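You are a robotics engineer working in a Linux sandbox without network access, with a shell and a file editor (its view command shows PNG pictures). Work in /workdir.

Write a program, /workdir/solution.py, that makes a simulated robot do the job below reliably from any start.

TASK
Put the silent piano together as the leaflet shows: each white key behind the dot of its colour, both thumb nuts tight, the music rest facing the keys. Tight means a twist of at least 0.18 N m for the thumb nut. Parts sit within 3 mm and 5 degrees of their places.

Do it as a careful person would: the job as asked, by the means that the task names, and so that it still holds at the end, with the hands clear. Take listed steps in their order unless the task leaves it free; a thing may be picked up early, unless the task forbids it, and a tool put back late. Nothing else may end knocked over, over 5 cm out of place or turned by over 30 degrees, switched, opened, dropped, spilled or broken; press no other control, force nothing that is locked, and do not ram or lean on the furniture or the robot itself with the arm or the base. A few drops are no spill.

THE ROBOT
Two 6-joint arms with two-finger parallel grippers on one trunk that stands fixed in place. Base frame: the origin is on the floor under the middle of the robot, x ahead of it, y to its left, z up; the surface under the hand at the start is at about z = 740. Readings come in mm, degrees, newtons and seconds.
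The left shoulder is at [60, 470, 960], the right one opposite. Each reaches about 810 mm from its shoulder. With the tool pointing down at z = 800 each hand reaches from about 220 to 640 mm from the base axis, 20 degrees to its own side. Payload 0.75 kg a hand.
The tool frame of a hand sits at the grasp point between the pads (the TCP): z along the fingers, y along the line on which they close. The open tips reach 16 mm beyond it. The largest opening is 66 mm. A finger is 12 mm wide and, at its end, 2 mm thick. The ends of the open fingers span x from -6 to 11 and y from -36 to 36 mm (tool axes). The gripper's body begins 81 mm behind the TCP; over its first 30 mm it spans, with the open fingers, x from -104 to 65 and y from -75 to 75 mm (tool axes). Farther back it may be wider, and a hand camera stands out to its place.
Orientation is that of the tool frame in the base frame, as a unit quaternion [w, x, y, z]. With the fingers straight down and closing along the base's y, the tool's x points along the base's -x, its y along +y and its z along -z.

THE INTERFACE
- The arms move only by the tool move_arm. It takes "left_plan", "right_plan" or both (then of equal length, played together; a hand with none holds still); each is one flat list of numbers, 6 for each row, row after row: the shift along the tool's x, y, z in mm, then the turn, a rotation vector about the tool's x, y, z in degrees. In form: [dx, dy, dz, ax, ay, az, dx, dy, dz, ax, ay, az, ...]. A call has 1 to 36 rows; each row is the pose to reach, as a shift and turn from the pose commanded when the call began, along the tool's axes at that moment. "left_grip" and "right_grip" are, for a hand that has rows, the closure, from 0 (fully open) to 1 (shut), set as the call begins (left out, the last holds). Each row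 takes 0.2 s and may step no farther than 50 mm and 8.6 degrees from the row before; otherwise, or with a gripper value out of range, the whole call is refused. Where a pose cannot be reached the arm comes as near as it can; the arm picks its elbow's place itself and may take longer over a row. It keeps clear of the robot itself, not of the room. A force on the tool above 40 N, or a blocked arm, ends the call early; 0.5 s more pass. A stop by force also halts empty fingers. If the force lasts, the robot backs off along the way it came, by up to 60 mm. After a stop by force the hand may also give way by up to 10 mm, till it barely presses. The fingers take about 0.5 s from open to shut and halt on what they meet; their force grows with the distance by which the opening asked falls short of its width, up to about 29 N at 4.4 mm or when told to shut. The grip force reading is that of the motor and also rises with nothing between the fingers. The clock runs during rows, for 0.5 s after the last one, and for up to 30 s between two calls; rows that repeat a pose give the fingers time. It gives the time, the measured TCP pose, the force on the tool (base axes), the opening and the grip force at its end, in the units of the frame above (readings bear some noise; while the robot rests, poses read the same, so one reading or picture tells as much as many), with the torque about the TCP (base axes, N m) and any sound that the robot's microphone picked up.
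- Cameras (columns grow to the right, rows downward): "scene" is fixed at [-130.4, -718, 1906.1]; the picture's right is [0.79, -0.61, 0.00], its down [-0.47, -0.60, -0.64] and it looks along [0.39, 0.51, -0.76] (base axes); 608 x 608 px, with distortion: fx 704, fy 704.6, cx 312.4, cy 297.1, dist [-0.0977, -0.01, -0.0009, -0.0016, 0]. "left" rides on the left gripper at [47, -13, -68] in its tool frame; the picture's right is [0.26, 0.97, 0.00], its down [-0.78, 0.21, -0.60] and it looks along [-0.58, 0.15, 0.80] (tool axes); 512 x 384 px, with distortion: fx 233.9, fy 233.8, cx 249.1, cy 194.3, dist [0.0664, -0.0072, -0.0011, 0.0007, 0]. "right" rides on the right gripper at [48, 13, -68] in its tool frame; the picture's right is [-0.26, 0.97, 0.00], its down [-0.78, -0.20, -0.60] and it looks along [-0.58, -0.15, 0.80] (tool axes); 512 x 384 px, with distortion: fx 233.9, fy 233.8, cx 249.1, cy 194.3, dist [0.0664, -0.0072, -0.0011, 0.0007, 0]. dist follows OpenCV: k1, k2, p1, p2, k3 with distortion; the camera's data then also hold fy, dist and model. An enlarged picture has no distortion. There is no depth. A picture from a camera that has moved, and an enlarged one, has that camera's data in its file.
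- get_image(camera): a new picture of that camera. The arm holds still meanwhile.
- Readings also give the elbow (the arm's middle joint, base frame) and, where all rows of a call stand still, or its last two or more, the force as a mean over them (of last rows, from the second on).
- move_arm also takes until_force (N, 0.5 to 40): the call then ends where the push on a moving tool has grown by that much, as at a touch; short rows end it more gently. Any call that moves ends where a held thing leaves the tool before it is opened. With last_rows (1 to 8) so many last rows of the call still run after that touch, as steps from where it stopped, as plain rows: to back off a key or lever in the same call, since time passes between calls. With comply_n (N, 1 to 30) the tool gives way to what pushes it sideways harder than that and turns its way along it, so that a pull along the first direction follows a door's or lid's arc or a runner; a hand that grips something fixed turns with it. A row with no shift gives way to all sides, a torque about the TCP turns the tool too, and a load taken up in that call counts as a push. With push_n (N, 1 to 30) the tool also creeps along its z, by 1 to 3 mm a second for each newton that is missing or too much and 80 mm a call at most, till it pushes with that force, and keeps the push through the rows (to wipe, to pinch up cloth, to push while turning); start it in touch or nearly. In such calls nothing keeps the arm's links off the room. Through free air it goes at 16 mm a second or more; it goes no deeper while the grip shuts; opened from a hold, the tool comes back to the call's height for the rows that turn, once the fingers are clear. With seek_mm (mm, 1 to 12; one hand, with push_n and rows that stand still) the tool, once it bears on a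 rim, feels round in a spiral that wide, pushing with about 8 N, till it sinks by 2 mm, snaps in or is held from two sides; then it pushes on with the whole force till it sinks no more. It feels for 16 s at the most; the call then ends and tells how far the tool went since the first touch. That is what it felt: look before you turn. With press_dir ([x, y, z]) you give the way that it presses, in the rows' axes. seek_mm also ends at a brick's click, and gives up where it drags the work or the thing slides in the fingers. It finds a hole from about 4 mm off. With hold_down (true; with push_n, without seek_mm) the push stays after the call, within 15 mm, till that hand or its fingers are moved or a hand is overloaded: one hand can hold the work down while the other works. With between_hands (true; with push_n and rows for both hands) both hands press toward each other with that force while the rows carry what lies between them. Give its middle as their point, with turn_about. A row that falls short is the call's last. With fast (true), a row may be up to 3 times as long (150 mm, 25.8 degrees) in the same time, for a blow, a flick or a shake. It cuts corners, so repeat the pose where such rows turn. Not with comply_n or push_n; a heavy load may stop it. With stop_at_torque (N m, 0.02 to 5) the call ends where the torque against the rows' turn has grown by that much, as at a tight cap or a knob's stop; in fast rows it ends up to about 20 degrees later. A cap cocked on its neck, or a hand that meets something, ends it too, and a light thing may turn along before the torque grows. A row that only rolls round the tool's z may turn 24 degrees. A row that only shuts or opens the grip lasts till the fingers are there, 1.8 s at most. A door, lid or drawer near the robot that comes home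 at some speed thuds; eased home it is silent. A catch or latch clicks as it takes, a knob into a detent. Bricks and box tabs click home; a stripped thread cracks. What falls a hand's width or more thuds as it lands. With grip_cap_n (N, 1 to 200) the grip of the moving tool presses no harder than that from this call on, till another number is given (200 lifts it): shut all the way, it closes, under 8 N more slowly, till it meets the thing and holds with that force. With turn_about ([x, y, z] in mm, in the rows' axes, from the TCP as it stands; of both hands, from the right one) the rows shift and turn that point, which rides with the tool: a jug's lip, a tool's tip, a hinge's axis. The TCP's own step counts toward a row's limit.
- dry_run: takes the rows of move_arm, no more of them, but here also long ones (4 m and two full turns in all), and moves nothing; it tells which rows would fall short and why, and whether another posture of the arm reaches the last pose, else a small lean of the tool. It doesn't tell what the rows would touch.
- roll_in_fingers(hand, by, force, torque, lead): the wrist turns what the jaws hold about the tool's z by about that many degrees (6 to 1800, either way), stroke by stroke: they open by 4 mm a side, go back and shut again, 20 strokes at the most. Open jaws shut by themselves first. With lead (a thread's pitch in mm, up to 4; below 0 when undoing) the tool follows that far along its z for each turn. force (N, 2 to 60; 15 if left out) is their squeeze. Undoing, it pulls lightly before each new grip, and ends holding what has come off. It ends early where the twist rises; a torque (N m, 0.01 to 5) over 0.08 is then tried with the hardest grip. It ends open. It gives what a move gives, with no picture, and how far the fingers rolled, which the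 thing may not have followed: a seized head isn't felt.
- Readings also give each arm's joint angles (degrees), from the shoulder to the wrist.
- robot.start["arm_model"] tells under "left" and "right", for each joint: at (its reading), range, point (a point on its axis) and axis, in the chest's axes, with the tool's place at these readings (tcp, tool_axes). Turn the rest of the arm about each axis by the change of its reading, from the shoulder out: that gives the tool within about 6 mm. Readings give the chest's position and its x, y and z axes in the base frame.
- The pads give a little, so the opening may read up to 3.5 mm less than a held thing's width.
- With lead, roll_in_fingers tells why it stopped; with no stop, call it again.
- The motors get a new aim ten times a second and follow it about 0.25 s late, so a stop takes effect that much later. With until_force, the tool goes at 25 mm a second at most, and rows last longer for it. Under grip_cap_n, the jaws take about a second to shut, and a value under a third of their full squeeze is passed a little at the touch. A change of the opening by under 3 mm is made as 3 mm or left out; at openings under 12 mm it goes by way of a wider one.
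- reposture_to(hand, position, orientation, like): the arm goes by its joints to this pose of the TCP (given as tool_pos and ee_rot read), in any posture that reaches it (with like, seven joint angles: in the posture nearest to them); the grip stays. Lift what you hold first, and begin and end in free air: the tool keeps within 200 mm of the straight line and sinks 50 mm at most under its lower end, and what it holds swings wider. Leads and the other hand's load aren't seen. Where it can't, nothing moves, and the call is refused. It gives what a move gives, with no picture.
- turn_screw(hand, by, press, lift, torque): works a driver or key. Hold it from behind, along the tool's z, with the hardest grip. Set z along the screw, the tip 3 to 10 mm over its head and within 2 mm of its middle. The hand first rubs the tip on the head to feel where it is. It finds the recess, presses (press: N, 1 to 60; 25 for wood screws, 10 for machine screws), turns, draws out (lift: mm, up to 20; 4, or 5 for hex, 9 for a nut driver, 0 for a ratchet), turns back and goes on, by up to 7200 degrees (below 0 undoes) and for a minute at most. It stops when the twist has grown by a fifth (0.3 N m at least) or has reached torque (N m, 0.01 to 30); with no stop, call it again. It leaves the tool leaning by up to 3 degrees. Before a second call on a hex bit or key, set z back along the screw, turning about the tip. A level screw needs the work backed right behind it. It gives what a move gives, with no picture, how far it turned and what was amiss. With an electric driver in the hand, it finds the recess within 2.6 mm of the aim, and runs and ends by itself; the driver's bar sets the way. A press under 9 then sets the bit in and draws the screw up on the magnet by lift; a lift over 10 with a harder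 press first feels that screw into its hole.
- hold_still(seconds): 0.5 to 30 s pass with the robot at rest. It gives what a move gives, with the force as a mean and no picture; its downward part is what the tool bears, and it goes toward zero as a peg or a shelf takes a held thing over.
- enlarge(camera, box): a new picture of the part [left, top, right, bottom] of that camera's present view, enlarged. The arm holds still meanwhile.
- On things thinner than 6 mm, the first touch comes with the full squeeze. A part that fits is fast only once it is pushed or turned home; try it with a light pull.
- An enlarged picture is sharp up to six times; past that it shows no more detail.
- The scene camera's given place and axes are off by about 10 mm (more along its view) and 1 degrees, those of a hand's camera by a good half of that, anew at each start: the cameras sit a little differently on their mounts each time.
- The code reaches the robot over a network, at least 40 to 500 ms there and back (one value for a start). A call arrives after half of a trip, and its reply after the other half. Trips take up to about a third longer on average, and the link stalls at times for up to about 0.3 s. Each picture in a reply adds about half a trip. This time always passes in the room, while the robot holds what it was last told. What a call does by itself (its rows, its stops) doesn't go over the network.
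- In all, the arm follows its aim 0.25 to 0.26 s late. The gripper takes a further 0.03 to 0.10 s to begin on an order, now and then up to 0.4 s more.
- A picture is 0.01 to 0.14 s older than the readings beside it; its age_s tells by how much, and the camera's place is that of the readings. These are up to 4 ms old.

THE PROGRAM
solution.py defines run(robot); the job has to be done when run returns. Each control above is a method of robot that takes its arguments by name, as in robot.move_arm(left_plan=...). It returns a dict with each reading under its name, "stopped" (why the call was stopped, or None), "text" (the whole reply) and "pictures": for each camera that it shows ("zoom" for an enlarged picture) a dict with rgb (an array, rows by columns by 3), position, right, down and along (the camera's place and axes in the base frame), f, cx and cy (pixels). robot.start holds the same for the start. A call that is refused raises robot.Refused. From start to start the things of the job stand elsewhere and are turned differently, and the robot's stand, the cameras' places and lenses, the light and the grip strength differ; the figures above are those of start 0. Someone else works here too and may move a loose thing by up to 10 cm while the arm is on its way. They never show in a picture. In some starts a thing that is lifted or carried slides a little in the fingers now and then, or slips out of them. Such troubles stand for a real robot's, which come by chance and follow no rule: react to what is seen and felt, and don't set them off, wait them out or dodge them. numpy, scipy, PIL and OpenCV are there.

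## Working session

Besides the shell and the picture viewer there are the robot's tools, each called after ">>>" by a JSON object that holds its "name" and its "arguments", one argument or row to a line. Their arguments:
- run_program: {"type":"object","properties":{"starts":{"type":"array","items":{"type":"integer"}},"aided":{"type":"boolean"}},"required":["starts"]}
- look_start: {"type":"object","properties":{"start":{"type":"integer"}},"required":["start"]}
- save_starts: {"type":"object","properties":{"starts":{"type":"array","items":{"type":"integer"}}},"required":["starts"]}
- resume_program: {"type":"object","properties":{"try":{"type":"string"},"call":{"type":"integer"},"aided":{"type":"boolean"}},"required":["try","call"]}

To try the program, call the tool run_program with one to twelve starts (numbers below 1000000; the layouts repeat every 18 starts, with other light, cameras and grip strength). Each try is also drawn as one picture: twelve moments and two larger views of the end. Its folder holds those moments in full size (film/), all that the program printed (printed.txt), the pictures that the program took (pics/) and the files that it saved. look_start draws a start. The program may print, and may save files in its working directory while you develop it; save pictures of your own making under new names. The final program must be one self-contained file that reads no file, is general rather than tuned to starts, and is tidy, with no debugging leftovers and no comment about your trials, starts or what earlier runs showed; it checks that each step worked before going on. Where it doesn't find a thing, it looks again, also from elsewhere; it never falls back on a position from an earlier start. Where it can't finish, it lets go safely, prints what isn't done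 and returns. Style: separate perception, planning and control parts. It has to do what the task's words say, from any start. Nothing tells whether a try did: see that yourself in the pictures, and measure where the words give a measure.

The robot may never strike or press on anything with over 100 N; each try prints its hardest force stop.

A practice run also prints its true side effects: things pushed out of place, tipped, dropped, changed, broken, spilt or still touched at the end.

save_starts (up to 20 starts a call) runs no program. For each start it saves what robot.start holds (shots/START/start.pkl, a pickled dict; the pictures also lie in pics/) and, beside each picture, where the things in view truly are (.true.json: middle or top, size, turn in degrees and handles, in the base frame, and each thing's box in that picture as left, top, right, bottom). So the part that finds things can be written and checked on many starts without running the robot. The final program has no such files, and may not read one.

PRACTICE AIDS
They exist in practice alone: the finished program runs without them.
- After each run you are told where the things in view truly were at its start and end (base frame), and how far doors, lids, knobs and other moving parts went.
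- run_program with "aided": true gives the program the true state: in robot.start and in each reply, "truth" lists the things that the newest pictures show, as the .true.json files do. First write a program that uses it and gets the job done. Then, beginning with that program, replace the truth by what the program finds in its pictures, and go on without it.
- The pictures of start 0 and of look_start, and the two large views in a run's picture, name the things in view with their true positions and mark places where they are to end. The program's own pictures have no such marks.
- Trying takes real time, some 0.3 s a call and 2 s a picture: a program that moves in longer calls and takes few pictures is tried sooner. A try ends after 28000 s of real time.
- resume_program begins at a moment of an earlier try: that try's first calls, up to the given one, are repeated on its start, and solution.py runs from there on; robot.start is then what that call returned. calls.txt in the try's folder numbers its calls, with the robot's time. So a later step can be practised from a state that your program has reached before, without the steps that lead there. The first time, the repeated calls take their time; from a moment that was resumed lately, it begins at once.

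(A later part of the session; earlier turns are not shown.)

```bash
cd /workdir; cat src/d_scene.py
```

```text
# ======================================================================
# Perception: calibrating the arms, and keeping track of the parts
# ======================================================================

class Calibration:
    """Finds the arms' errors from repeated sightings of parts that lie still on the table."""

    PRIOR = np.array([0.5, 0.5, 0.5, 1.4, 1.6, 2.0, 4.0, 5.0, 4.0, 0.4, 0.4, 0.4, 2.0, 2.0, 2.5, 0.3, 0.5, 0.1])
    MODEL_ERROR = spread_of(0.3, 0.3, 0.5, 0.2, 0.2, 0.1)
    PLANAR = [0, 1, 5]

    def __init__(self, chains):
        self.chains, self.landmarks, self.sightings = chains, [], []
        self.covariance = np.diag(np.tile(self.PRIOR, 2) ** 2)

    def new_landmark(self, T):
        self.landmarks.append(level(T))
        self.covariance = np.pad(self.covariance, (0, 3))
        self.covariance[-3:, -3:] = spread_of(30, 30, 10)
        return len(self.landmarks) - 1

    def add(self, picture, landmark, fit):
        values, axes = np.linalg.eigh(fit.information)
        values = np.maximum(values, 1e-6)
        noise = axes @ np.diag(1 / values) @ axes.T + self.MODEL_ERROR
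        seen = inverse(picture.pose) @ fit.pose
        offset = axes @ (axes.T @ fit.gradient / values)
        self.sightings.append((picture.hand, picture.q, landmark, seen, np.linalg.inv(np.linalg.cholesky(noise)), offset))

    def slopes(self, hand, q, T, landmark=None):
        """How a thing at T seems to move, in its own axes, with each unknown."""
        chain, first = self.chains[hand], 18 * HANDS.index(hand)
        slopes = np.zeros((6, len(self.covariance)))
        slopes[:, first:first + 18] = -adjoint(inverse(T) @ chain.camera(q)) @ chain.sensitivity(q)
        if landmark is not None:
            slopes[self.PLANAR, 36 + 3 * landmark + np.arange(3)] = 1
        return slopes

    def spread(self, hand, q, T, landmark=None):
        slopes = self.slopes(hand, q, T, landmark)
        return slopes @ self.covariance @ slopes.T

    def doubt(self, hand):
        """The standard deviation (mm) of a camera's place on its hand, the worst way."""
        first = 18 * HANDS.index(hand) + 6
        return np.sqrt(np.linalg.eigvalsh(self.covariance[first:first + 3, first:first + 3])[-1])

    def solve(self):
        stiffness = np.r_[np.tile(self.PRIOR, 2), np.full(3 * len(self.landmarks), 50.0)] ** -2
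        for round_ in range(4):
            errors = np.concatenate([self.chains[hand].errors for hand in HANDS])
            normal, pull = np.diag(stiffness), stiffness * np.pad(errors, (0, len(stiffness) - 36))
            for hand, q, landmark, seen, root, offset in self.sightings:
                T = self.landmarks[landmark]
                miss = root @ (to_vector(inverse(self.chains[hand].camera(q) @ seen) @ T) + offset)
                slopes = root @ self.slopes(hand, q, T, landmark)
                weight = 1 / (1 + miss @ miss / 12) if round_ else 1.0
                normal += weight * slopes.T @ slopes
                pull += weight * slopes.T @ miss
            self.covariance = np.linalg.inv(normal)
            step = -self.covariance @ pull
            for hand, change in zip(HANDS, step[:36].reshape(2, 18)):
                self.chains[hand].errors += change
            for index, (x, y, yaw) in enumerate(step[36:].reshape(-1, 3)):
                self.landmarks[index] = self.landmarks[index] @ shift(x, y) @ turn("z", yaw)


Lie = namedtuple("Lie", "pose shape template")


class Part:
    """A thing of the kit. `pose` is None while it is not known where it is."""

    def __init__(self, name, kind, shape, grasps=(), note=None):
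        self.name, self.kind, self.note, self.shape, self.template = name, kind, note, shape, Template(shape)
        self.grasps = [grasp for grasp in grasps if not shape.contains(apply(grasp.hold, hand_points(grasp.opening)[1]), 4).any()]
        self.failures, self.relays, self.misses = Counter(), 0, 0
        self.pose = self.last_pose = self.landmark = None
        self.holder = self.grasp = self.in_hand = self.seat = self.stud = None

    @cached_property
    def lies(self):
        """The ways in which the part may come to rest after a fall."""
        poses = self.shape.lies()[:1 if self.kind == "nut" else None]
        return [Lie(T, shape, Template(shape)) for T, shape in zip(poses, map(self.shape.moved, poses))]

    def nearest_lie(self, up):
        """The way of lying that comes nearest to having this direction of the part up."""
        return max(self.lies, key=lambda lie: lie.pose[2, :3] @ up)

    def touch(self, grasp):
        """The hold that has the shut fingertips on the part's face, over the place of a grasp."""
        tips = apply(grasp.hold @ PAD, (0, 0, 0))
        depth = cast([(self.shape, np.eye(4))], tips + 1e3 * grasp.outward, -1e3 * grasp.outward[None])[0][0]
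        return pose(1e3 * (1 - min(depth, 1)) * grasp.outward) @ grasp.hold

    def loose(self):
        return self.pose is not None and not (self.holder or self.seat or self.stud)

    def flat(self):
        """Whether it stands on the table the right way up."""
        return stands_flat(self.pose)

    def lose(self):
        self.last_pose = self.last_pose if self.pose is None else self.pose
        self.pose = self.holder = None

    def covers(self, points, margin=0.0):
        """Which points lie over the part, seen from above."""
        local = apply(inverse(self.pose), points) - self.shape.middle
        return (np.abs(local[..., :2]) < self.shape.extent[:2] + margin).all(-1)


class TableMap:
    """Where the table top is, and what stands tall behind the bed (the leaflet)."""

    CELL = 5.0
    XS, YS = np.arange(100.0, 1000.0, CELL), np.arange(-850.0, 850.0, CELL)
    CELLS = grid(XS, YS, [TABLE_Z])

    def __init__(self, pictures, scene):
        bare = np.zeros(len(self.CELLS), bool)
        for picture in pictures:
            picture.pose = scene.chains[picture.hand].camera(picture.q)
            bare |= (picture.odds()[TABLE][picture.cells(picture.pixels_of(self.CELLS))] > 0.5) \
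                & (np.linalg.norm(self.CELLS - picture.pose[:3, 3], axis=1) < 750)
        bare = cv2.morphologyEx(self.image(bare), cv2.MORPH_OPEN, np.ones((3, 3), np.uint8))
        parts = self.image(np.any([part.covers(self.CELLS, 18) for part in scene.parts if part.pose is not None], axis=0))
        _, labels = cv2.connectedComponents(bare | parts)
        patch = np.isin(labels, labels[parts > 0])
        top = np.zeros_like(bare)
        cv2.fillConvexPoly(top, cv2.convexHull(cv2.findNonZero(bare * patch)), 1)
        self.inland = self.CELL * (cv2.distanceTransform(top, cv2.DIST_L2, 3) - cv2.distanceTransform(1 - top, cv2.DIST_L2, 3))
        behind = self.CELLS - scene.bed.pose[:3, 3]
        unexplained = self.image((behind[:, 0] > 130) & (np.abs(behind[:, 1]) < 380)) & (1 - (bare | parts))
        tall = cv2.morphologyEx(unexplained, cv2.MORPH_OPEN, np.ones((9, 9), np.uint8))
        self.heights = np.minimum(5 * self.CELL * cv2.distanceTransform(tall, cv2.DIST_L2, 3), 450)

    def image(self, cells):
        return cells.reshape(len(self.XS), len(self.YS)).astype(np.uint8)

    def from_edge(self, points):
        """How far inside the table's edge points lie."""
        i = np.clip((points[..., 0] - self.XS[0]) / self.CELL + 0.5, 0, len(self.XS) - 1).astype(int)
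        j = np.clip((points[..., 1] - self.YS[0]) / self.CELL + 0.5, 0, len(self.YS) - 1).astype(int)
        return self.inland[i, j]


class Scene:
    """What is known of the table and the parts on it."""

    AT_REST = spread_of(2.0, 2.0, 0.7, 0.25, 0.25, 1.0)
    NUDGED = spread_of(7.0, 7.0, 0.7, 0.25, 0.25, 4.0)
    ROUGH = spread_of(3.0, 4.0, 0.1, 0.1, 0.1, 2.0)
    IN_FINGERS = spread_of(3.0, 1.0, 2.5, 1.0, 4.0, 1.0)
    SLIPS = (shift(), turn("y", 6), turn("y", -6), shift(x=5), shift(x=-5), shift(z=4), turn("y", 14), turn("y", -14))
    ON_PINS = spread_of(0.3, 0.3, 3.0, 1.5, 0.5, 0.15)
    ON_STUD = spread_of(0.5, 0.5, 1.0, 0.3, 0.3, 0.1)
    PERCHED = spread_of(3.0, 3.0, 5.0, 8.0, 3.0, 2.0)
    OFFERED = spread_of(3.0, 3.0, 3.0, 1.5, 1.5, 1.5)
    FALLEN = spread_of(4.0, 3.0, 0.7, 1.0, 0.5, 2.0)

    def __init__(self, chains):
        self.chains, self.calibration, self.table = chains, Calibration(chains), None
        self.bed, self.rail = Part("key bed", "bed", bed_shape()), Part("key rail", "rail", rail_shape(), rail_grasps())
        self.parts = [self.bed]
        self.parts += [Part(f"{name} key", "white", white_key_shape(note), white_key_grasps(note), note)
                       for note, name in enumerate(DOT_NAMES)]
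        self.parts += [Part("black key", "black", black_key_shape(), black_key_grasps()) for _ in BLACK_PINS]
        self.parts += [self.rail]
        self.parts += [Part("thumb nut", "nut", nut_shape(), nut_grasps()) for _ in range(2)]
        self.parts += [Part("music rest", "rest", rest_shape(), rest_grasps())]
        self.seats, self.hints = seats_on_bed(), []

    def missing(self):
        return [part for part in self.parts if part.pose is None]

    def held(self):
        return next((part for part in self.parts if part.holder), None)

    def open_seats(self, part):
        taken = [other.seat or other.stud for other in self.parts]
        return [seat for seat in self.seats if (seat.kind, seat.note) == (part.kind, part.note) and seat not in taken]

    def bodies(self, without=None):
        return [(part.shape, part.pose) for part in self.parts
                if part is not without and part.pose is not None and part.seat is None]

    def obstacles(self):
        """What the hands have to keep clear of; a lost part counts as lying where it was."""
        places = ((part, part.last_pose if part.pose is None else part.pose) for part in self.parts)
        return [(part, T) for part, T in places if T is not None and not (part.holder or part.seat)]

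    def join(self, part, seat):
        """Count a part as seated: from now on it is a piece of the bed's shape."""
        part.seat, part.stud = seat, None
        self.bed.shape = Shape(bed_shape().solids + [solid.moved(other.seat.pose, other.seat.play) for other in self.parts
                                                     if other.seat for solid in other.shape.solids])
        self.bed.template = Template(self.bed.shape)

    # ----- from afar -----

    def track(self, picture, part, spread):
        """Fit a part near where it is thought to be. Returns the fit if it is good, and
        whether the picture shows that the part is gone."""
        if part.template.support(picture, part.pose)[0].max() < 0.3:
            return None, False
        blur = np.sqrt(spread[0, 0] + spread[1, 1] + 4 * spread[5, 5])
        start = part.template.polish(picture, part.pose, spread) if blur > 4 else None
        fit = Fit(picture, part.shape, part.pose, spread, self.bodies(part), start)
        shown, agreement = part.template.support(picture, fit.pose)
        if fit.share > 0.55 and agreement > 0.2:
            return fit, False
        return None, shown.mean() > 0.5 and len(fit.edges.ids) > 25 and fit.share < 0.35 and agreement < 0

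    def explained(self, model, T):
        """Whether a part at T would lie largely where known parts are."""
        spots = apply(T, model.template.points[model.template.materials != TABLE])
        return sum(part.covers(spots, 3).mean() for part in self.parts if part.loose()) > 0.35

    def forget_twins(self):
        """Two parts that turn out to lie at one place were one part, seen twice: look for both anew."""
        pairs = combinations([part for part in self.parts if part.loose() and part.flat()], 2)
        for twins in [(a, b) for a, b in pairs if a.kind == b.kind and gap(a.pose, b.pose)[0] < 9]:
            for part in twins:
                part.pose = part.last_pose = None

    def next_hint(self):
        """The corners of the likeliest thing that was glimpsed and is still unexplained."""
        kinds = [part.kind for part in self.missing()]
        self.hints = [(count, model, T) for count, model, T in self.hints if model.kind in kinds and not self.explained(model, T)]
        if not self.hints:
            return None
        _, model, T = max(self.hints, key=lambda hint: hint[0])
        self.hints = [hint for hint in self.hints if gap(hint[2], T)[0] > 25]
        return apply(T, model.shape.middle + model.shape.extent * grid((-1, 0, 1), (-1, 0, 1), (-1, 1)))

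    def likelihood(self, points):
        """How likely a missing part is to lie at each point: near where it was, else around the bed."""
        centre = (self.bed.last_pose if self.bed.pose is None else self.bed.pose)[:3, 3]
        odds = np.exp(-(((points - centre) / (330, 650, np.inf)) ** 2).sum(1))
        for part in self.missing():
            if part.last_pose is not None:
                odds += 30 * np.exp(-(((points - apply(part.last_pose, part.shape.middle)) / (120, 120, np.inf)) ** 2).sum(1))
        return odds

    def still_open(self, picture, points):
        """How much doubt a picture leaves about what lies at each point."""
        pixels = picture.pixels_of(points)
        shown = picture.shows(pixels, 12) & (np.linalg.norm(points - picture.pose[:3, 3], axis=1) < 500)
        busy = cv2.blur(np.float32(picture.odds()[IVORY:].max(0) > 0.3), (17, 17))[picture.cells(pixels)] > 0.15
        known = np.any([part.covers(points, 15) for part in self.parts if part.loose()] or [shown & False], axis=0)
        return np.where(shown, np.where(busy & ~known, 0.65, 0.2), 1.0)

    def discover(self, picture, kind):
        """Look all over a picture for the missing parts of a kind; yields each with its fit.

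        What looks right but isn't shown well enough is noted as a hint for the next view.
        """
        missing = [part for part in self.missing() if part.kind == kind]
        known = [part for part in self.parts if part.loose()]

        def free(places):
            near = np.linalg.norm(places - picture.pose[:3, 3], axis=1) < 620
            return near & ~np.any([part.covers(places) for part in known] or [~near], axis=0)

        model = self.parts[2] if kind == "white" else missing[0]
        for guess in model.template.candidates(picture, model.template.on_table(picture, free), len(missing) + 2):
            waiting = [part for part in missing if part.pose is None]
            if not waiting or self.explained(model, guess):
                continue
            spread = self.ROUGH * (4 if kind == "bed" else 1) + self.calibration.spread(picture.hand, picture.q, guess)
            start = model.template.polish(picture, guess, spread)
            note = dot_colour(picture, start) if kind == "white" else None
            part = next((part for part in waiting if part.note == note), None)
            fit = Fit(picture, (part or model).shape, guess, 4 * spread, self.bodies(part), start)
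            shown, agreement = (part or model).template.support(picture, fit.pose)
            if self.explained(model, fit.pose):
                continue
            if part and fit.pinned and fit.share > 0.58 and agreement > 0.3 and shown.min() > 0.3 and shown.mean() > 0.45:
                part.pose = fit.pose
                yield part, fit
            elif fit.count > 30 and fit.share > 0.4 and agreement > 0.5:
                self.hints.append((fit.count, model, fit.pose))

    def study(self, picture):
        """Use a picture of the untouched table to calibrate the arms and to find the parts."""
        calibration = self.calibration
        for kinds in (("bed",), STEPS):
            self.place(picture)
            for part in [part for part in self.parts if part.kind in kinds and part.pose is not None]:
                spread = calibration.spread(picture.hand, picture.q, part.pose, part.landmark)
                fit, gone = self.track(picture, part, 2 * spread + self.AT_REST / 4)
                if fit:
                    calibration.add(picture, part.landmark, fit)
                elif gone:
                    part.lose()
            for kind in kinds:
                if any(part.kind == kind for part in self.missing()) and (kind == "bed" or self.bed.pose is not None):
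                    for part, fit in self.discover(picture, kind):
                        part.landmark = calibration.new_landmark(fit.pose)
                        calibration.add(picture, part.landmark, fit)
            calibration.solve()
        self.place(picture)

    def place(self, picture):
        """Bring the parts and a picture's camera up to date with the calibration."""
        for part in self.parts:
            if part.pose is not None:
                part.pose = self.calibration.landmarks[part.landmark]
        self.forget_twins()
        picture.place(self.chains[picture.hand], int(4 + 3 * self.calibration.doubt(picture.hand)))

    def review(self, picture):
        """Use a picture, once the arms are calibrated, to see what has moved and what was missing."""
        for part in [part for part in self.parts if part.loose() and part.flat()]:
            fit, gone = self.track(picture, part, self.AT_REST)
            if gone:
                part.lose()
            elif fit and fit.pinned:
                part.pose = level(fit.pose)
        self.forget_twins()
        for kind in ("bed",) + STEPS:
            for part in [part for part in self.missing() if part.kind == kind]:
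                if part.pose is None and (kind == "bed" or part.last_pose is None):
                    list(self.discover(picture, kind))
                elif part.pose is None and self.bed.pose is not None:
                    self.find_again(picture, part)

    def find_again(self, picture, part):
        """Look for a lost part, which may lie any way up: on the table, on other things or on its pins."""
        news, relief, guesses = picture.news(self.bodies()), Relief(self, without=[part]), []

        def near(places):
            return np.linalg.norm(places - picture.pose[:3, 3], axis=1) < 620

        for lie in part.lies:
            last = part.last_pose @ inverse(lie.pose)
            for batches, spread in ((lie.template.on_table(news, near), self.FALLEN), (relief.draped(lie.shape, last), self.PERCHED)):
                guesses += [(lie, T, spread) for T in lie.template.candidates(news, batches, 2)]
        fits = [self.fit_lying(picture, news, part, *guess) for guess in guesses]
        fits = [fit for fit in fits if self.plausible(picture, news, part, fit)]
        if fits:
            fits += self.fits_any_way_up(picture, news, part, max(fits, key=Fit.credit).pose)
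        fits += self.fits_on_pins(picture, part, part.last_pose)
        fit = max((fit for fit in fits if self.plausible(picture, news, part, fit)), key=Fit.credit, default=None)
        if fit is not None and fit.share > 0.65 and part.template.support(picture, fit.pose)[0].min() > 0.5:
            part.pose = fit.pose
        elif fit is not None:
            self.hints.append((fit.count, part, fit.pose))

    def fits_on_pins(self, picture, part, T):
        """Fits of a part on the pins of the seats near T. Few edges show there, so a clean fit counts for more."""
        guesses = [(seat, seat.nearest(self.bed.pose, T)) for seat in self.open_seats(part)]
        fits = [self.close_fit(picture, part, raised(guess, share * seat.depth), self.ON_PINS)
                for seat, guess in guesses if gap(guess, T)[0] < 60 for share in (0, 0.4, 0.8)]
        for fit in fits:
            fit.prior = 2.6 if fit.share > 0.8 else 1.0
        return fits

    def fit_lying(self, picture, news, part, lie, T, spread):
        """Fit a part that lies in a certain way, with that way's axes within `spread` of T."""
        start, to_part = lie.template.polish(news, T, spread), adjoint(inverse(lie.pose))
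        fit = self.close_fit(picture, part, T @ lie.pose, to_part @ spread @ to_part.T, start @ lie.pose)
        fit.prior = (1.0 if lie is part.lies[0] else 0.87) * (0.92 if spread is self.PERCHED else 1.0)
        return fit

    def fits_any_way_up(self, picture, news, part, T):
        """Fits of a part in all its ways of lying, at about the place that the pose T gives it."""
        axes = T @ inverse(part.nearest_lie(T[2, :3]).pose)
        places = [(axes, self.PERCHED)] + [(level(axes), self.NUDGED)] * int(axes[2, 3] < TABLE_Z + 12)
        return [self.fit_lying(picture, news, part, lie, *place) for lie in part.lies for place in places]

    def plausible(self, picture, news, part, fit):
        """Whether a fit shows a lost part rather than something known."""
        lie = part.nearest_lie(fit.pose[2, :3])
        T = fit.pose @ inverse(lie.pose)
        inside = apply(T, lie.template.points[lie.template.materials != TABLE] - 5 * UP)
        overlap = max((shape.contains(apply(inverse(at), inside), 0).mean() for shape, at in self.bodies()), default=0)
        ends = part.shape.middle + part.shape.extent * np.array([(0, -1, 0), (0, 1, 0)])
        double = any(np.abs(picture.pixels_of(apply(other.pose, ends)) - picture.pixels_of(apply(fit.pose, ends))).max() < 9
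                     for other in self.parts if other.loose() and other.kind == part.kind)
        dotted = part.kind == "white" and lie is part.lies[0]
        least_agreement = -0.2 if fit.count > 60 and fit.share > 0.85 else 0.3
        return fit.pinned and fit.count > 18 and fit.share > 0.45 and overlap < 0.3 and not double \
            and lie.template.support(news, T)[1] > least_agreement \
            and not (dotted and dot_colour(picture, fit.pose) not in (None, part.note))

    def pinned_seat(self, part):
        """The seat whose pins a loose part has in its holes, if there is one."""
        for seat in self.open_seats(part):
            offsets = seat.offsets(self.bed.pose, part.pose)
            if np.abs(offsets[:, :2]).max() < 2 and offsets[:, 2].max() < seat.depth - 4 and lean_of(part.pose) < 15:
                return seat
        return None

    # ----- from close by -----

    def close_fit(self, picture, part, guess, spread, start=None):
        return Fit(picture, part.shape, guess, spread, self.bodies(part), start, (8.0, 4.0, 2.0, 1.5))

    def refit(self, picture, part, guess, spread, start=None):
        """A close fit if it is a good one, else None."""
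        fit = self.close_fit(picture, part, guess, spread, start)
        return fit if fit.count >= 25 and fit.share > 0.5 else None

    def confirm(self, picture, part):
        """Sharpen the pose of a part that lies still; it is lost if the picture shows that it isn't there."""
        fit = self.refit(picture, part, level(part.pose), self.AT_REST) if part.flat() else None
        if fit is None or fit.share < 0.85:
            unmoved = self.close_fit(picture, part, part.pose, self.AT_REST)
            others = [unmoved, *self.fits_any_way_up(picture, picture, part, part.pose), *self.fits_on_pins(picture, part, part.pose)]
            fit = max((other for other in others if other.share > 0.55 and other.merit() > (1.1 * fit.merit() if fit else 18)),
                      key=Fit.credit, default=fit)
            if fit is None and (len(unmoved.edges.ids) > 45 or unmoved.share < 0.4):
                part.lose()
                raise Trouble(f"the {part.name} isn't where it was")
        part.pose = part.pose if fit is None else fit.pose

    def sight_offered(self, picture, part):
        """Sharpen the pose of a part in one hand as the other hand's camera sees it."""
        lie = part.nearest_lie(apply(inverse(part.pose), picture.pose[:3, 3]))
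        fit = max(self.close_fit(picture, part, part.pose, self.OFFERED),
                  self.fit_lying(picture, picture, part, lie, part.pose @ inverse(lie.pose), self.OFFERED), key=Fit.merit)
        if fit.count >= 25 and fit.share > 0.5:
            part.pose = fit.pose

    def follow_bed(self, picture):
        """Follow the bed, which the work shifts a little, as far as a picture shows it."""
        bed, guess = self.bed, level(self.bed.pose)
        fit = self.close_fit(picture, bed, guess, self.AT_REST)
        if fit.share < 0.5 and len(fit.edges.ids) > 70:
            nudged = self.close_fit(picture, bed, guess, self.NUDGED, bed.template.polish(picture, guess, self.NUDGED))
            if nudged.share > 0.45 and nudged.merit() > 1.5 * fit.merit():
                fit = nudged
            elif fit.share < 0.3:
                bed.lose()
                raise Trouble("the key bed isn't where it was")
        if fit.count >= 25 and fit.share > 0.4:
            bed.pose = fit.pose

    def measure_hold(self, picture, part):
        """See how a part lies in the fingers; it counts as lying as before unless the picture shows otherwise."""
        tool = self.chains[picture.hand].tool(picture.q)
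        guess, to_part = tool @ part.in_hand, adjoint(inverse(part.in_hand) @ PAD)
        spread = to_part @ self.IN_FINGERS @ to_part.T
        fit = self.refit(picture, part, guess, spread / 12)
        for slip in self.SLIPS:
            if fit is None or fit.share < 0.88:
                other = self.refit(picture, part, guess, spread, tool @ PAD @ slip @ inverse(PAD) @ part.in_hand)
                if other and other.merit() > (1.1 * fit.merit() + 4 if fit else 30):
                    fit = other
        part.pose = guess if fit is None else fit.pose
        part.in_hand = inverse(tool) @ part.pose

    def above_seat(self, picture, part, seat):
        """How far a part that was let go stands above its seat at its highest hole; None if it isn't seen on its pins."""
        self.follow_bed(picture)
        guess = seat.nearest(self.bed.pose, part.pose)
        fits = [self.close_fit(picture, part, guess, self.ON_PINS, raised(guess, share * seat.depth)) for share in (0, 0.3, 0.6)]
        fits = [fit for fit in fits if fit.count >= 14 and fit.share > (0.5 if fit.count >= 25 else 0.85)]
        if not fits:
            return None
        part.pose = max(fits, key=Fit.merit).pose
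        return seat.offsets(self.bed.pose, part.pose)[:, 2].max()

    def height_on_stud(self, picture, nut, height):
        """How high a nut, thought to be about `height` above its seat, rides on its stud; None if it doesn't show there."""
        nut.pose = raised(self.bed.pose @ nut.stud.pose, height)
        self.follow_bed(picture)
        nut.pose = raised(self.bed.pose @ nut.stud.pose, height)
        fit = self.refit(picture, nut, nut.pose, self.ON_STUD)
        if fit is None:
            return None
        nut.pose = fit.pose
        return nut.stud.offsets(self.bed.pose, nut.pose)[0, 2]
```

```bash
cd /workdir; cat src/e_plan.py src/f_moves.py
```

```text
# ======================================================================
# Planning: clearances, routes and views
# ======================================================================

def underside(shape):
    """Points all over a shape's bounding box, leaving out its inside."""
    axes = [np.linspace(low, high, int((high - low) / 12) + 2) for low, high in zip(shape.low, shape.high)]
    points = grid(*axes)
    return points[np.isclose(np.abs(points - shape.middle), shape.extent).sum(1) >= 2]


class Relief:
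    """The heights of everything on the table, to check clearances against."""

    ORIGIN, SIZE = np.array([100.0, -850.0]), (900, 1700)
    ARM_FOOT = ((125, 25.0), (80, 250.0))
    TRUNK_FRONT, TRUNK_HEIGHT = 178, 92.0

    def __init__(self, scene, without=(), reserved=()):
        self.table = scene.table
        heights = np.zeros(self.SIZE, np.float32)
        bodies = [(part.shape, T) for part, T in scene.obstacles() if part not in without]
        tops = [apply(T, solid.corners()) for shape, T in [*bodies, *reserved] for solid in shape.solids]
        for corners in sorted(tops, key=lambda corners: corners[:, 2].max()):
            outline = cv2.convexHull(np.round(8 * (corners[:, 1::-1] - self.ORIGIN[::-1])).astype(np.int32))
            cv2.fillConvexPoly(heights, outline, float(corners[:, 2].max() - TABLE_Z), shift=3)
        for chain in scene.chains.values():
            for radius, height in self.ARM_FOOT:
                cv2.circle(heights, np.round(chain.shoulder[1::-1] - self.ORIGIN[::-1]).astype(int).tolist(), radius, height, -1)
        trunk = heights[:self.TRUNK_FRONT - int(self.ORIGIN[0])]
        trunk[:] = np.maximum(trunk, self.TRUNK_HEIGHT)
        if self.table is not None:
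            heights = np.maximum(heights, cv2.resize(self.table.heights, self.SIZE[::-1]))
        self.near = cv2.dilate(heights, np.ones((5, 5), np.uint8))
        self.wide = cv2.dilate(heights, np.ones((15, 15), np.uint8))

    def cells(self, points):
        cells = np.clip(points[..., :2] - self.ORIGIN + 0.5, 0, np.array(self.SIZE) - 1).astype(int)
        return cells[..., 0], cells[..., 1]

    def draped(self, shape, near):
        """Batches of poses, around `near`, of a shape that rests on other things like a rod along its x."""
        places = grid(*[np.arange(-135.0, 136, 3)] * 2)
        places = places[np.linalg.norm(places, axis=1) < 136] + near[:2, 3]
        rear, front = (np.linspace(0, end, 10)[1:] for end in (shape.low[0], shape.high[0]))
        for yaw in np.radians(yaw_of(near) + np.arange(-75, 76, 3)):
            along, across = np.array([[np.cos(yaw), np.sin(yaw), 0], [-np.sin(yaw), np.cos(yaw), 0]])
            behind, ahead = (self.wide[self.cells(places[:, None] + side[:, None] * along[:2])] for side in (rear, front))
            slopes = (ahead[:, None] - behind[..., None]) / (front - rear[:, None])
            heights = (behind[..., None] - slopes * rear[:, None]).reshape(len(places), -1)
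            rows = np.nonzero((heights.max(1) > 1) & (heights.max(1) < 90))[0]
            chords = heights[rows].argmax(1)
            x = unit(along + slopes.reshape(len(places), -1)[rows, chords, None] * UP)
            yield pose(np.c_[places[rows], TABLE_Z + heights[rows, chords]], np.stack([x, across + 0 * x, np.cross(x, across)], -1))

    def room(self, poses, points, wide=True):
        """For each pose, how far the lowest of the points stays above what is under it."""
        world = points @ np.swapaxes(poses[..., :3, :3], -1, -2) + poses[..., None, :3, 3]
        return (world[..., 2] - TABLE_Z - (self.wide if wide else self.near)[self.cells(world)]).min(-1)

    def hand_room(self, tools, opening):
        """Height to spare under a hand that works close to things."""
        ends, others = hand_points(round(opening))
        return np.minimum(self.room(tools, ends, wide=False), self.room(tools, others) - 5)


def straight(chain, start, goal, step=8.0):
    """Joint angles along the straight way between two tool poses."""
    distance, angle = gap(start, goal)
    count = int(max(distance / step, angle / 3)) + 1
    return chain.joints(np.stack([between(start, goal, k / count) for k in range(1, count + 1)]))


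def swings(chain, start, goal):
    """Ways between two postures: first one that turns about the vertical, then the joints' own."""
    count = int(np.abs((goal - start) * (2, 2, 2, 1, 1, 1)).max() / 4) + 2
    fractions = np.linspace(0, 1, count + 1)[1:]
    A, B = chain.tool(start), chain.tool(goal)
    by_joints = goal[0] - start[0] - goal[5] + start[5]
    heading = by_joints + wrap(yaw_of(B @ turn("z", 90)) - yaw_of(A @ turn("z", 90)) - by_joints)
    wrists = [(T @ shift(z=-chain.HAND))[:3, 3] for T in (A, B)]
    ends = [pose(rotation=T[:3, :3]) for T in (A, turn("z", -heading) @ B)]
    yield chain.joints(np.stack([pose(wrists[0] + f * (wrists[1] - wrists[0])) @ turn("z", f * heading)
                                 @ between(*ends, f) @ shift(z=chain.HAND) for f in fractions]))
    yield start + fractions[:, None] * (goal - start)


def route(chain, relief, start, goal, opening, load=None):
    """A free way from one posture to another: up, across as low as will do, and down.

    `load` is the held part, which has to stay over the table. Returns the joint angles, or None.
    """
    points = np.concatenate(hand_points(round(opening)))
    if load is not None:
        points = np.concatenate([points, apply(load.in_hand, underside(load.shape))])
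    ends = [chain.tool(start), chain.tool(goal)]

    def across(a, b):
        for way in swings(chain, a, b):
            if chain.slack(way).min() > -2 and np.abs(np.diff(way, axis=0)).max() < 30:
                tools = np.stack([chain.tool(q) for q in way])
                if relief.room(tools, points).min() > 12 and (load is None or over_table(tools)):
                    return way

    def over_table(tools):
        inland = relief.table.from_edge((tools @ load.in_hand @ np.r_[load.shape.middle, 1])[:, :3])
        return inland.min() >= min(inland[0], inland[-1], 50) - 8

    lifts = [max(0.0, 18 - relief.room(T, points)) for T in ends]
    levels = [T[2, 3] + min(lift, 90.0) for T, lift in zip(ends, lifts)]
    for extra in (0, 15, 35, 60, 90, 130):
        tops = [chain.hoisted(T, max(level, min(levels) + extra) - T[2, 3]) for T, level in zip(ends, levels)]
        up, down = straight(chain, ends[0], tops[0]), straight(chain, tops[1], ends[1])
        a, b = up[-1], chain.joints(tops[1])
        if min(chain.slack(np.vstack([up, down, b]))) < -2:
            break
        stops = [[]] if extra < 60 else [[]] + [[q] for q in detours(chain, a, b)]
        for stop in stops:
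            legs = [across(*leg) for leg in zip([a] + stop, stop + [b])]
            if all(leg is not None for leg in legs):
                return np.vstack([up, *legs, down])
    return None


def detours(chain, start, goal):
    """Postures beside the way between two others."""
    middles = (chain.tool(q) for q in ((start + goal) / 2, 0.8 * start + 0.2 * goal, 0.2 * start + 0.8 * goal))
    postures = [chain.joints(shift(x, 0, z) @ middle) for middle in middles
                for x, z in ((-60, 0), (60, 0), (-130, 20), (0, 80), (-100, 100))]
    return [q for q in postures if chain.slack(q) > 0]


class Views:
    """A stock of postures, high over the near half of the table, from which a hand can look."""

    def __init__(self, chain, side):
        rng = np.random.default_rng(0)
        draws = rng.uniform((220, -60, 890, -180, -10, -25), (440, 640, 1080, 180, 50, 25), (4000, 6))
        tools = np.stack([pointing((x, side * y, z), *angles) for x, y, z, *angles in draws])
        postures = chain.joints(tools)
        usable = (chain.slack(postures) > 6) & (postures[:, 2] > 28) & (np.abs(postures[:, 3]) < 70)
        self.chain, self.postures, self.tools = chain, postures[usable], tools[usable]

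    def sight(self, lens, points, farthest):
        """Which points each posture would show, through the lens of an earlier picture."""
        shown = []
        for cameras in np.array_split(self.tools @ self.chain.camera_in_tool(), 20):
            offsets = points - cameras[:, None, :3, 3]
            distances = np.linalg.norm(offsets, axis=2)
            shown.append(lens.shows(lens.project(offsets @ cameras[:, :3, :3]), 12)
                         & (distances < farthest) & (-offsets[..., 2] > 0.66 * distances))
        return np.concatenate(shown)

    def travel(self, q):
        return np.abs((self.postures - q) * (2, 2, 2, 1, 1, 1)).max(1)

    def worth(self, lens, points, interest, q):
        """How much of interest each posture would show, for the way there from `q`."""
        far, near = (self.sight(lens, points, farthest) @ np.float32(interest) for farthest in (480, 340))
        return (far + 0.4 * near) / (1 + self.travel(q) / 1500)


# ======================================================================
# Planning: which hand takes which part how, and where it puts it
# ======================================================================

Hold = namedtuple("Hold", "hand grasp hold cost")
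Pick = namedtuple("Pick", "part hand grasp cost spot")
Delivery = namedtuple("Delivery", "pose seat lift")
Exchange = namedtuple("Exchange", "pose hand grasp cost")
Slide = namedtuple("Slide", "goal hand grasp cost")
HOVER = 36.0
STANDOFF = 110.0
LEAST_STROKE = 60
NUT_CLEAR = NUT_SIZE + 20
RELAY_COST = 1.5
TRIES_PER_HOLD = 3


def strain(chain, tools, margin=3.0):
    """How hard tool poses, and those just above them, are to reach: 0 at ease, infinite out of reach."""
    q = chain.joints(np.stack([tools, raised(tools, HOVER)]))
    stretch = np.maximum(52 - q[..., 2], 0) / 20
    cramp = np.maximum(14 - np.minimum(q - chain.LOW, chain.HIGH - q)[..., [0, 1, 3, 4, 5]], 0) / 12
    cost = stretch ** 2 + (cramp ** 2).sum(-1)
    return np.where((chain.slack(q) > margin) & (q[..., 2] > 19 + 2 * margin), cost, np.inf).max(0)


def stroke_range(chain, relief, axis, hold):
    """How far (degrees) a hand that holds a nut can swing about its upright `axis`, clockwise and back."""
    limits = []
    for sign in (-1, 1):
        angles = sign * np.arange(0.0, 330.0, 5.0)
        tools = np.stack([axis @ turn("z", angle) @ hold for angle in angles])
        q, room = chain.joints(raised(tools, 8)), relief.room(tools, hand_points(round(NUT_CLEAR))[1])
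        good = (chain.slack(q) > 2) & (q[:, 2] > min(26, q[0, 2] - 4)) & (room > min(6, room[0] - 1))
        good[1:] &= np.abs(np.diff(q, axis=0)).max(1) < 20
        limits.append(angles[max(np.argmin(np.r_[good, False]) - 1, 0)])
    return limits


class Planner:
    """Chooses grasps and places for the scene as it stands."""

    SPOTS = np.stack([shift(x, y, TABLE_Z) @ turn("z", yaw) for x, y, yaw
                      in grid(np.arange(225.0, 620, 26), np.arange(-420.0, 421, 28), np.arange(0.0, 360, 30))])
    BESIDE_BED = np.stack([turn("z", side) @ shift(x, y) @ turn("z", yaw) for side, x, y, yaw
                           in grid((0, 180), np.arange(-160.0, 161, 20), np.arange(156.0, 200, 5), (0, 90, 180, 270))])

    MEETINGS = np.stack([shift(x, y, TABLE_Z + z) @ turn("z", yaw) @ turn("x", roll) for x, y, z, yaw, roll
                         in grid((290, 340, 390, 440), (-110, 0, 110), (100, 140, 180), (-20, 0, 20, 160, 180, 200), range(0, 360, 15))])

    def __init__(self, scene):
        self.scene, self.chains, self.relief = scene, scene.chains, Relief(scene)
        self.known_takers = {}

    def seating(self, part, hand, grasp, hold, margin=3.0):
        """The best way to seat a part that is held so, and its cost."""
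        options = [(np.inf, None)]
        for seat in self.scene.open_seats(part) if grasp.exact else ():
            goals = seat.poses(self.scene.bed.pose)
            tools = raised(goals, min(seat.depth, 12)) @ hold
            costs = strain(self.chains[hand], tools, margin) + grasp.cost
            lifts = np.maximum(2.0 - self.relief.hand_room(goals @ hold, grasp.release), 0.0)
            costs[lifts > max(seat.depth - 5 - margin, 4 - margin)] = np.inf
            if part.kind == "nut":
                steps = LEAST_STROKE // 15
                costs = np.max([np.roll(costs, step) for step in range(steps + 1)], axis=0)
                roll = self.chains[hand].joints(tools)[:, 5]
                costs = costs + np.nan_to_num(roll + 170) / 600 + 2.5 * bool(grasp.tilt)
                costs[~(np.roll(roll, steps) > roll)] = np.inf
            best = costs.argmin()
            options.append((costs[best], Delivery(goals[best], seat, lifts[best])))
        return min(options, key=lambda option: option[0])

    def takers(self, part):
        """The hands and grasps that can seat a part, with their costs."""
        if (part.kind, part.note) not in self.known_takers:
            costs, takers = {}, []
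            for hand, grasp in product(HANDS, [grasp for grasp in part.grasps if grasp.exact]):
                key = (hand, grasp.tilt if part.kind == "nut" else grasp)
                if key not in costs:
                    costs[key] = self.seating(part, hand, grasp, grasp.hold)[0]
                takers.append(Hold(hand, grasp, grasp.hold, costs[key]))
            self.known_takers[part.kind, part.note] = [taker for taker in takers if taker.cost < np.inf]
        return self.known_takers[part.kind, part.note]

    def givers(self, part, without=()):
        """The hands and grasps that can lift a part from where it lies, with their costs."""
        relief = Relief(self.scene, without=[part, *without])
        facing = {grasp: part.pose[2, :3] @ grasp.outward for grasp in part.grasps if not (grasp.rescue and part.flat())}
        grasps = [grasp for grasp in facing if facing[grasp] > 0.6 and relief.hand_room(grasp.tool(part.pose), grasp.opening) > 1]
        givers = (Hold(hand, grasp, grasp.hold, strain(self.chains[hand], grasp.tool(part.pose)) + 0.3 * grasp.cost
                       + 4 * (1 - facing[grasp]) + part.failures[hand, grasp]) for hand, grasp in product(HANDS, grasps))
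        return [giver for giver in givers if giver.cost < np.inf]

    def direct(self, part):
        """The best way to take a part straight to its seat."""
        seating = {(taker.hand, taker.grasp): taker.cost for taker in self.takers(part)}
        picks = [Pick(part, hand, grasp, cost + seating.get((hand, grasp), np.inf), None)
                 for hand, grasp, _, cost in self.givers(part)]
        return min(picks, key=lambda pick: pick.cost, default=Pick(part, None, None, np.inf, None))

    def free_spots(self, part, relief):
        """Where on the table a part could lie, and what each place costs."""
        base = underside(part.shape)
        base = np.c_[base, np.ones(len(base))][base[:, 2] < 1]
        spots = self.SPOTS[::12] if part.kind == "nut" else np.concatenate([self.SPOTS, level(self.scene.bed.pose) @ self.BESIDE_BED])
        spots = spots[self.scene.table.from_edge(spots @ np.r_[part.shape.middle, 1]) > 20]
        spots = spots[self.scene.table.from_edge(base @ np.swapaxes(spots, 1, 2)).min(1) > 6]
        spots = spots[relief.room(spots, base[:, :3]) > -1]
        middles = (spots @ np.r_[part.shape.middle, 1])[:, :3]
        tight = relief.room(spots, base[:, :3] + 8 * np.sign(base[:, :3] - part.shape.middle) * (1, 1, 0)) < -1
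        return spots, np.linalg.norm(middles - part.pose[:3, 3], axis=1) / 600 + 15 / self.scene.table.from_edge(middles) + 0.5 * tight

    def relay(self, part, givers, without=(), reserved=(), takers=None):
        """The best spot on the table for one of the `givers` to leave a part for a hand that can seat it."""
        relief, takers = Relief(self.scene, [part, *without], reserved), takers or self.takers(part)
        spots, costs = self.free_spots(part, relief)
        best = Pick(part, None, None, np.inf, None)
        if not (givers and takers and len(spots)):
            return best
        give, take = (np.array([strain(self.chains[way.hand], spots @ way.hold) + way.cost for way in ways])
                      for ways in (givers, takers))

        def cheapest(ways, prices, spot, margin):
            free = (k for k in np.argsort(prices)[:np.isfinite(prices).sum()]
                    if relief.hand_room(spot @ ways[k].hold, ways[k].grasp.opening + margin) > 1)
            return next(((ways[k], prices[k]) for k in free), (None, np.inf))

        bounds = costs + give.min(0) + take.min(0)
        for index in np.argsort(bounds):
            if bounds[index] >= best.cost - 0.1:
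                break
            giver, price = cheapest(givers, give[:, index], spots[index], 0)
            cost = costs[index] + price + cheapest(takers, take[:, index], spots[index], 6)[1]
            if cost < best.cost:
                best = Pick(part, giver.hand, giver.grasp, cost, spots[index])
        return best

    def uncover(self, part):
        """The move that clears away a neighbour which keeps every hand from a part."""
        others = [other for other in self.scene.parts if other.kind in STEPS and other.loose() and other is not part]
        for other in sorted(others, key=lambda other: gap(other.pose, part.pose)[0])[:4]:
            if self.givers(part, [other]):
                pick = self.relay(other, self.givers(other), reserved=[(part.shape.padded(90, 90), part.pose)])
                if pick.spot is not None:
                    return pick
        raise Trouble(f"no hand can get at the {part.name}")

    def make_room(self, part):
        """The move that clears away what keeps a part from being taken or passed on."""
        if not self.givers(part):
            return self.uncover(part)
        for kinds in (("nut",), ("nut", "rail"), STEPS):
            movable = [other for other in self.scene.parts if other.kind in kinds and other.loose() and other is not part]
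            wish = self.relay(part, self.givers(part), movable)
            if wish.spot is not None:
                room = part.shape.padded(22, 10)
                outline = apply(wish.spot, underside(room))
                for other in sorted(movable, key=lambda other: -other.covers(outline, 10).sum())[:2]:
                    pick = self.relay(other, self.givers(other), reserved=[(room, wish.spot)])
                    if pick.spot is not None and other.covers(outline, 10).any():
                        return pick
        raise Trouble(f"no hand can get the {part.name} to its place")

    def next_pick(self, parts):
        """The part to fetch next, if need be only to pass it on by way of the table."""
        parts = sorted(parts, key=lambda part: abs(part.pose[1, 3]))
        best = min(map(self.direct, parts), key=lambda pick: pick.cost)
        for part in parts:
            toll = RELAY_COST * (1 + part.relays)
            if best.cost > min((taker.cost for taker in self.takers(part)), default=np.inf) + toll:
                pick = self.relay(part, self.givers(part))
                if pick.cost + toll < best.cost:
                    return pick
        return best if best.cost < np.inf else self.make_room(parts[0])

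    def rescue(self, part):
        """The best way to take up a part that has fallen over or onto something."""
        best = Pick(part, None, None, np.inf, None)
        for giver in sorted(self.givers(part), key=lambda giver: giver.cost + giver.grasp.quarter_turns)[:12]:
            cost = giver.cost + (self.exchange(part, giver).cost if giver.grasp.quarter_turns else 0.5 * giver.grasp.exact)
            if cost < best.cost:
                best = Pick(part, giver.hand, giver.grasp, cost, None)
        return best

    def inspection(self, part):
        """The hand and the grasp that come most easily over a part that is on its pins."""
        ways = [Hold(hand, grasp, grasp.hold, strain(self.chains[hand], grasp.tool(part.pose)) + grasp.cost)
                for hand, grasp in product(HANDS, part.grasps) if grasp.exact and self.relief.hand_room(grasp.tool(part.pose, 14), 0) > 0]
        return min(ways, key=lambda way: way.cost, default=Hold(None, None, None, np.inf))

    def drag(self, part):
        """How a fingertip can drag a part that no grasp reaches: the hand, its pose on the part, and the shift."""
        relief, outline = Relief(self.scene, without=[part]), underside(part.shape)
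        moves = np.stack([apply(turn("z", heading), (30, 0, 0)) for heading in range(0, 360, 30)])
        places = apply(part.pose, outline) + moves[:, None]
        crowding = np.minimum(relief.wide[relief.cells(places)], 30).mean(1) + 30 * (self.scene.table.from_edge(places).min(1) < 10)
        move = moves[np.argsort(crowding)[part.relays % 3]]
        tools = {grasp: part.pose @ part.touch(grasp) for grasp in part.grasps if part.pose[2, :3] @ grasp.outward > 0.6}
        costs = {(hand, grasp): strain(self.chains[hand], np.stack([tool, pose(move) @ tool])).max() + abs(grasp.tilt) / 30
                 + part.failures[hand, grasp] for hand, (grasp, tool) in product(HANDS, tools.items())
                 if relief.hand_room(np.stack([tool, pose(move) @ tool]), 0).min() > -2}
        if min(costs.values(), default=np.inf) == np.inf:
            raise Trouble(f"no hand can get at the {part.name}")
        hand, grasp = min(costs, key=costs.get)
        part.failures[hand, grasp] += 1
        return hand, tools[grasp], move

    def exchange(self, part, giver):
        """Where and how the other hand can take a part over, from a face that is nearer to its top."""
        hand, best = HANDS[1 - HANDS.index(giver.hand)], Exchange(None, None, None, np.inf)
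        poses = self.MEETINGS @ part.lies[0].pose
        costs = (poses[:, 2, 3] - TABLE_Z) / 200

        def effort(hand, grasp, hold):
            chain, tools = self.chains[hand], poses @ hold
            drawn_back = poses @ pose(STANDOFF * grasp.outward) @ hold
            outboard = np.sign(chain.shoulder[1]) * (poses[:, 1, :3] @ grasp.outward)
            able = (outboard > 0.4) & (chain.slack(chain.joints(drawn_back)) > 3)
            able[able] = self.relief.room(tools[able], hand_bulk()) > 20
            return np.where(able, strain(chain, tools), np.inf)

        costs = costs + effort(giver.hand, giver.grasp, giver.hold)
        costs[self.relief.room(poses, underside(part.shape)) < 30] = np.inf
        poses, costs = poses[costs < np.inf], costs[costs < np.inf]
        prices = {grasp: grasp.cost + 3 * grasp.quarter_turns + part.failures[hand, grasp] for grasp in part.grasps
                  if grasp.quarter_turns < giver.grasp.quarter_turns and (grasp.rescue or part.kind == "rest")}
        for grasp in sorted(prices, key=prices.get) if len(poses) else ():
            if prices[grasp] + costs.min() < best.cost and hands_apart(giver.hold, grasp.hold):
                totals = costs + prices[grasp] + effort(hand, grasp, grasp.hold)
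                if totals.min() < best.cost:
                    best = Exchange(poses[totals.argmin()], hand, grasp, totals.min())
        return best

    def delivery(self, part, due):
        """Where the held part goes: to its seat if that is `due` and the hand can get it there, else to the table."""
        hold = Hold(part.holder, part.grasp, inverse(part.in_hand), 0.0)
        cost, delivery = self.seating(part, *hold[:3], margin=0.0)
        if due and cost < np.inf and part.misses < TRIES_PER_HOLD:
            return delivery
        spot = self.relay(part, [hold]).spot
        if spot is None and not stands_flat(part.last_pose):
            spot = self.relay(part, [hold], takers=[hold]).spot
        return Delivery(part.last_pose if spot is None else spot, None, 0.0)


class SlidePlanner(Planner):
    """Plans how the bed is slid over the table by its rail: within easy reach for the nuts, and back again."""

    MOVES = grid(np.arange(-180.0, 1, 15), np.arange(-330.0, 331, 15), [0])
    CENTRE = np.array([0.0, 10.0])
    EASY_ELBOW, AT_HOME = 62.0, 22.0

    def __init__(self, scene):
        super().__init__(scene)
        self.start, self.rail = level(scene.bed.pose), scene.rail
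        self.loose = [part for part in scene.parts if part.loose() and part is not scene.bed]
        self.fixed = Relief(scene, without=[scene.bed, *self.loose])

    def in_the_way(self, goal):
        """The loose parts that the bed would meet; None if it would meet anything else or leave the table."""
        rim = underside(self.scene.bed.shape.padded(8, 8))
        points = np.concatenate([apply(T, rim[rim[:, 2] < 1]) for T in stations(self.start, goal, 15)])
        points = points[~self.scene.bed.covers(points, 10)]
        if (self.fixed.near[self.fixed.cells(points)] > 1).any() or (self.scene.table.from_edge(points) < -20).any():
            return None
        return [part for part in self.loose if part.covers(points, 8).any()]

    def handle(self, goal):
        """The hold on the rail that is within reach all the way and twists the bed the least."""
        push = unit((inverse(self.start) @ goal)[:2, 3])
        slides = [Slide(goal, None, None, np.inf)]
        for hand, grasp in product(HANDS, [grasp for grasp in self.rail.grasps if grasp.exact]):
            hold = self.rail.seat.pose @ grasp.hold
            tools, lever = np.stack([self.start, goal]) @ hold, apply(hold @ PAD, (0, 0, 0))[:2] - self.CENTRE
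            cost = strain(self.chains[hand], tools).max() + abs(grasp.tilt - 10) / 50 + self.rail.failures[hand, grasp] \
                + abs(lever[0] * push[1] - lever[1] * push[0]) / 40 - lever @ push / 400
            if cost < slides[-1].cost and np.ptp(self.chains[hand].joints(tools), axis=0).max() < 90 \
                    and min(self.relief.hand_room(tools[0], grasp.opening), self.fixed.hand_room(tools[1], grasp.opening)) > 1:
                slides.append(Slide(goal, hand, grasp, cost))
        return slides[-1]

    def clear_way(self, part, goal):
        """How a loose part can be laid aside, out of the bed's way and near the hand that the bed goes to."""
        hand = min(HANDS, key=lambda hand: np.linalg.norm(self.chains[hand].shoulder - goal[:3, 3]))
        upright = [Hold(hand, grasp, grasp.hold, 0.0) for grasp in part.grasps if grasp.tilt == 0]
        reserved = [(self.scene.bed.shape.padded(24, 24), T) for T in stations(self.start, goal, 40)]
        return self.relay(part, self.givers(part), reserved=reserved, takers=upright if part.kind == "nut" else None)

    def best(self, goals, costs, worst):
        """The slide to the cheapest goal or, before that, the pick that clears its way; None if none costs under `worst`."""
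        best, costs = None, costs + np.linalg.norm(goals[:, :3, 3] - self.start[:3, 3], axis=1) / 120
        for index in np.argsort(costs)[:60]:
            blockers = self.in_the_way(goals[index]) if costs[index] < worst - 0.2 else None
            cost = np.inf if blockers is None else costs[index] + sum(0.7 + 0.5 * part.relays for part in blockers)
            slide = self.handle(goals[index]) if cost < worst - 0.2 else None
            if slide and cost + slide.cost / 2 < worst - 0.2:
                plan = self.clear_way(blockers[0], slide.goal) if blockers else slide
                best, worst = (plan, cost + slide.cost / 2) if plan.hand else (best, worst)
        return best

    def toward_hands(self, nuts):
        """What brings the open studs near enough for an upright hand; None if one of them is that near."""
        goals = pose(np.vstack([np.zeros(3), self.MOVES])) @ self.start
        tools = np.stack([goals @ seat.pose @ nuts[0].grasps[0].hold for seat in self.scene.open_seats(nuts[0])])
        givers, costs = [self.givers(nut) for nut in nuts], []
        for hand in HANDS:
            fetching = [min([RELAY_COST] + [way.cost + way.grasp.cost for way in ways if way.hand == hand]) for ways in givers]
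            stretch = (np.maximum(self.EASY_ELBOW - np.nan_to_num(self.chains[hand].joints(tools)[..., 2]), 0) / 7) ** 2
            if stretch[:, 0].min() + min(fetching) < 1.5 or not any(givers):
                return None
            costs.append(np.minimum(stretch, 9.0).sum(0) + sum(fetching))
        costs = np.min(costs, axis=0)
        usable = [index for index in np.nonzero(costs < costs[0] - 0.4)[0] if self.in_the_way(goals[index]) is not None]
        return self.best(goals[usable], costs[usable], costs[0] + 1.5)

    def homeward(self, home):
        """What brings the bed back to where it stood, or just short of that; None if it is there."""
        distance, angle = gap(self.start, home)
        if distance < 1.7 * self.AT_HOME and angle < 15:
            return None
        offsets = grid((-self.AT_HOME, -self.AT_HOME / 2), (-self.AT_HOME / 2, 0, self.AT_HOME / 2), [0])
        return self.best(pose(offsets) @ home, np.abs(offsets[:, 1]) / 50, np.inf)
```

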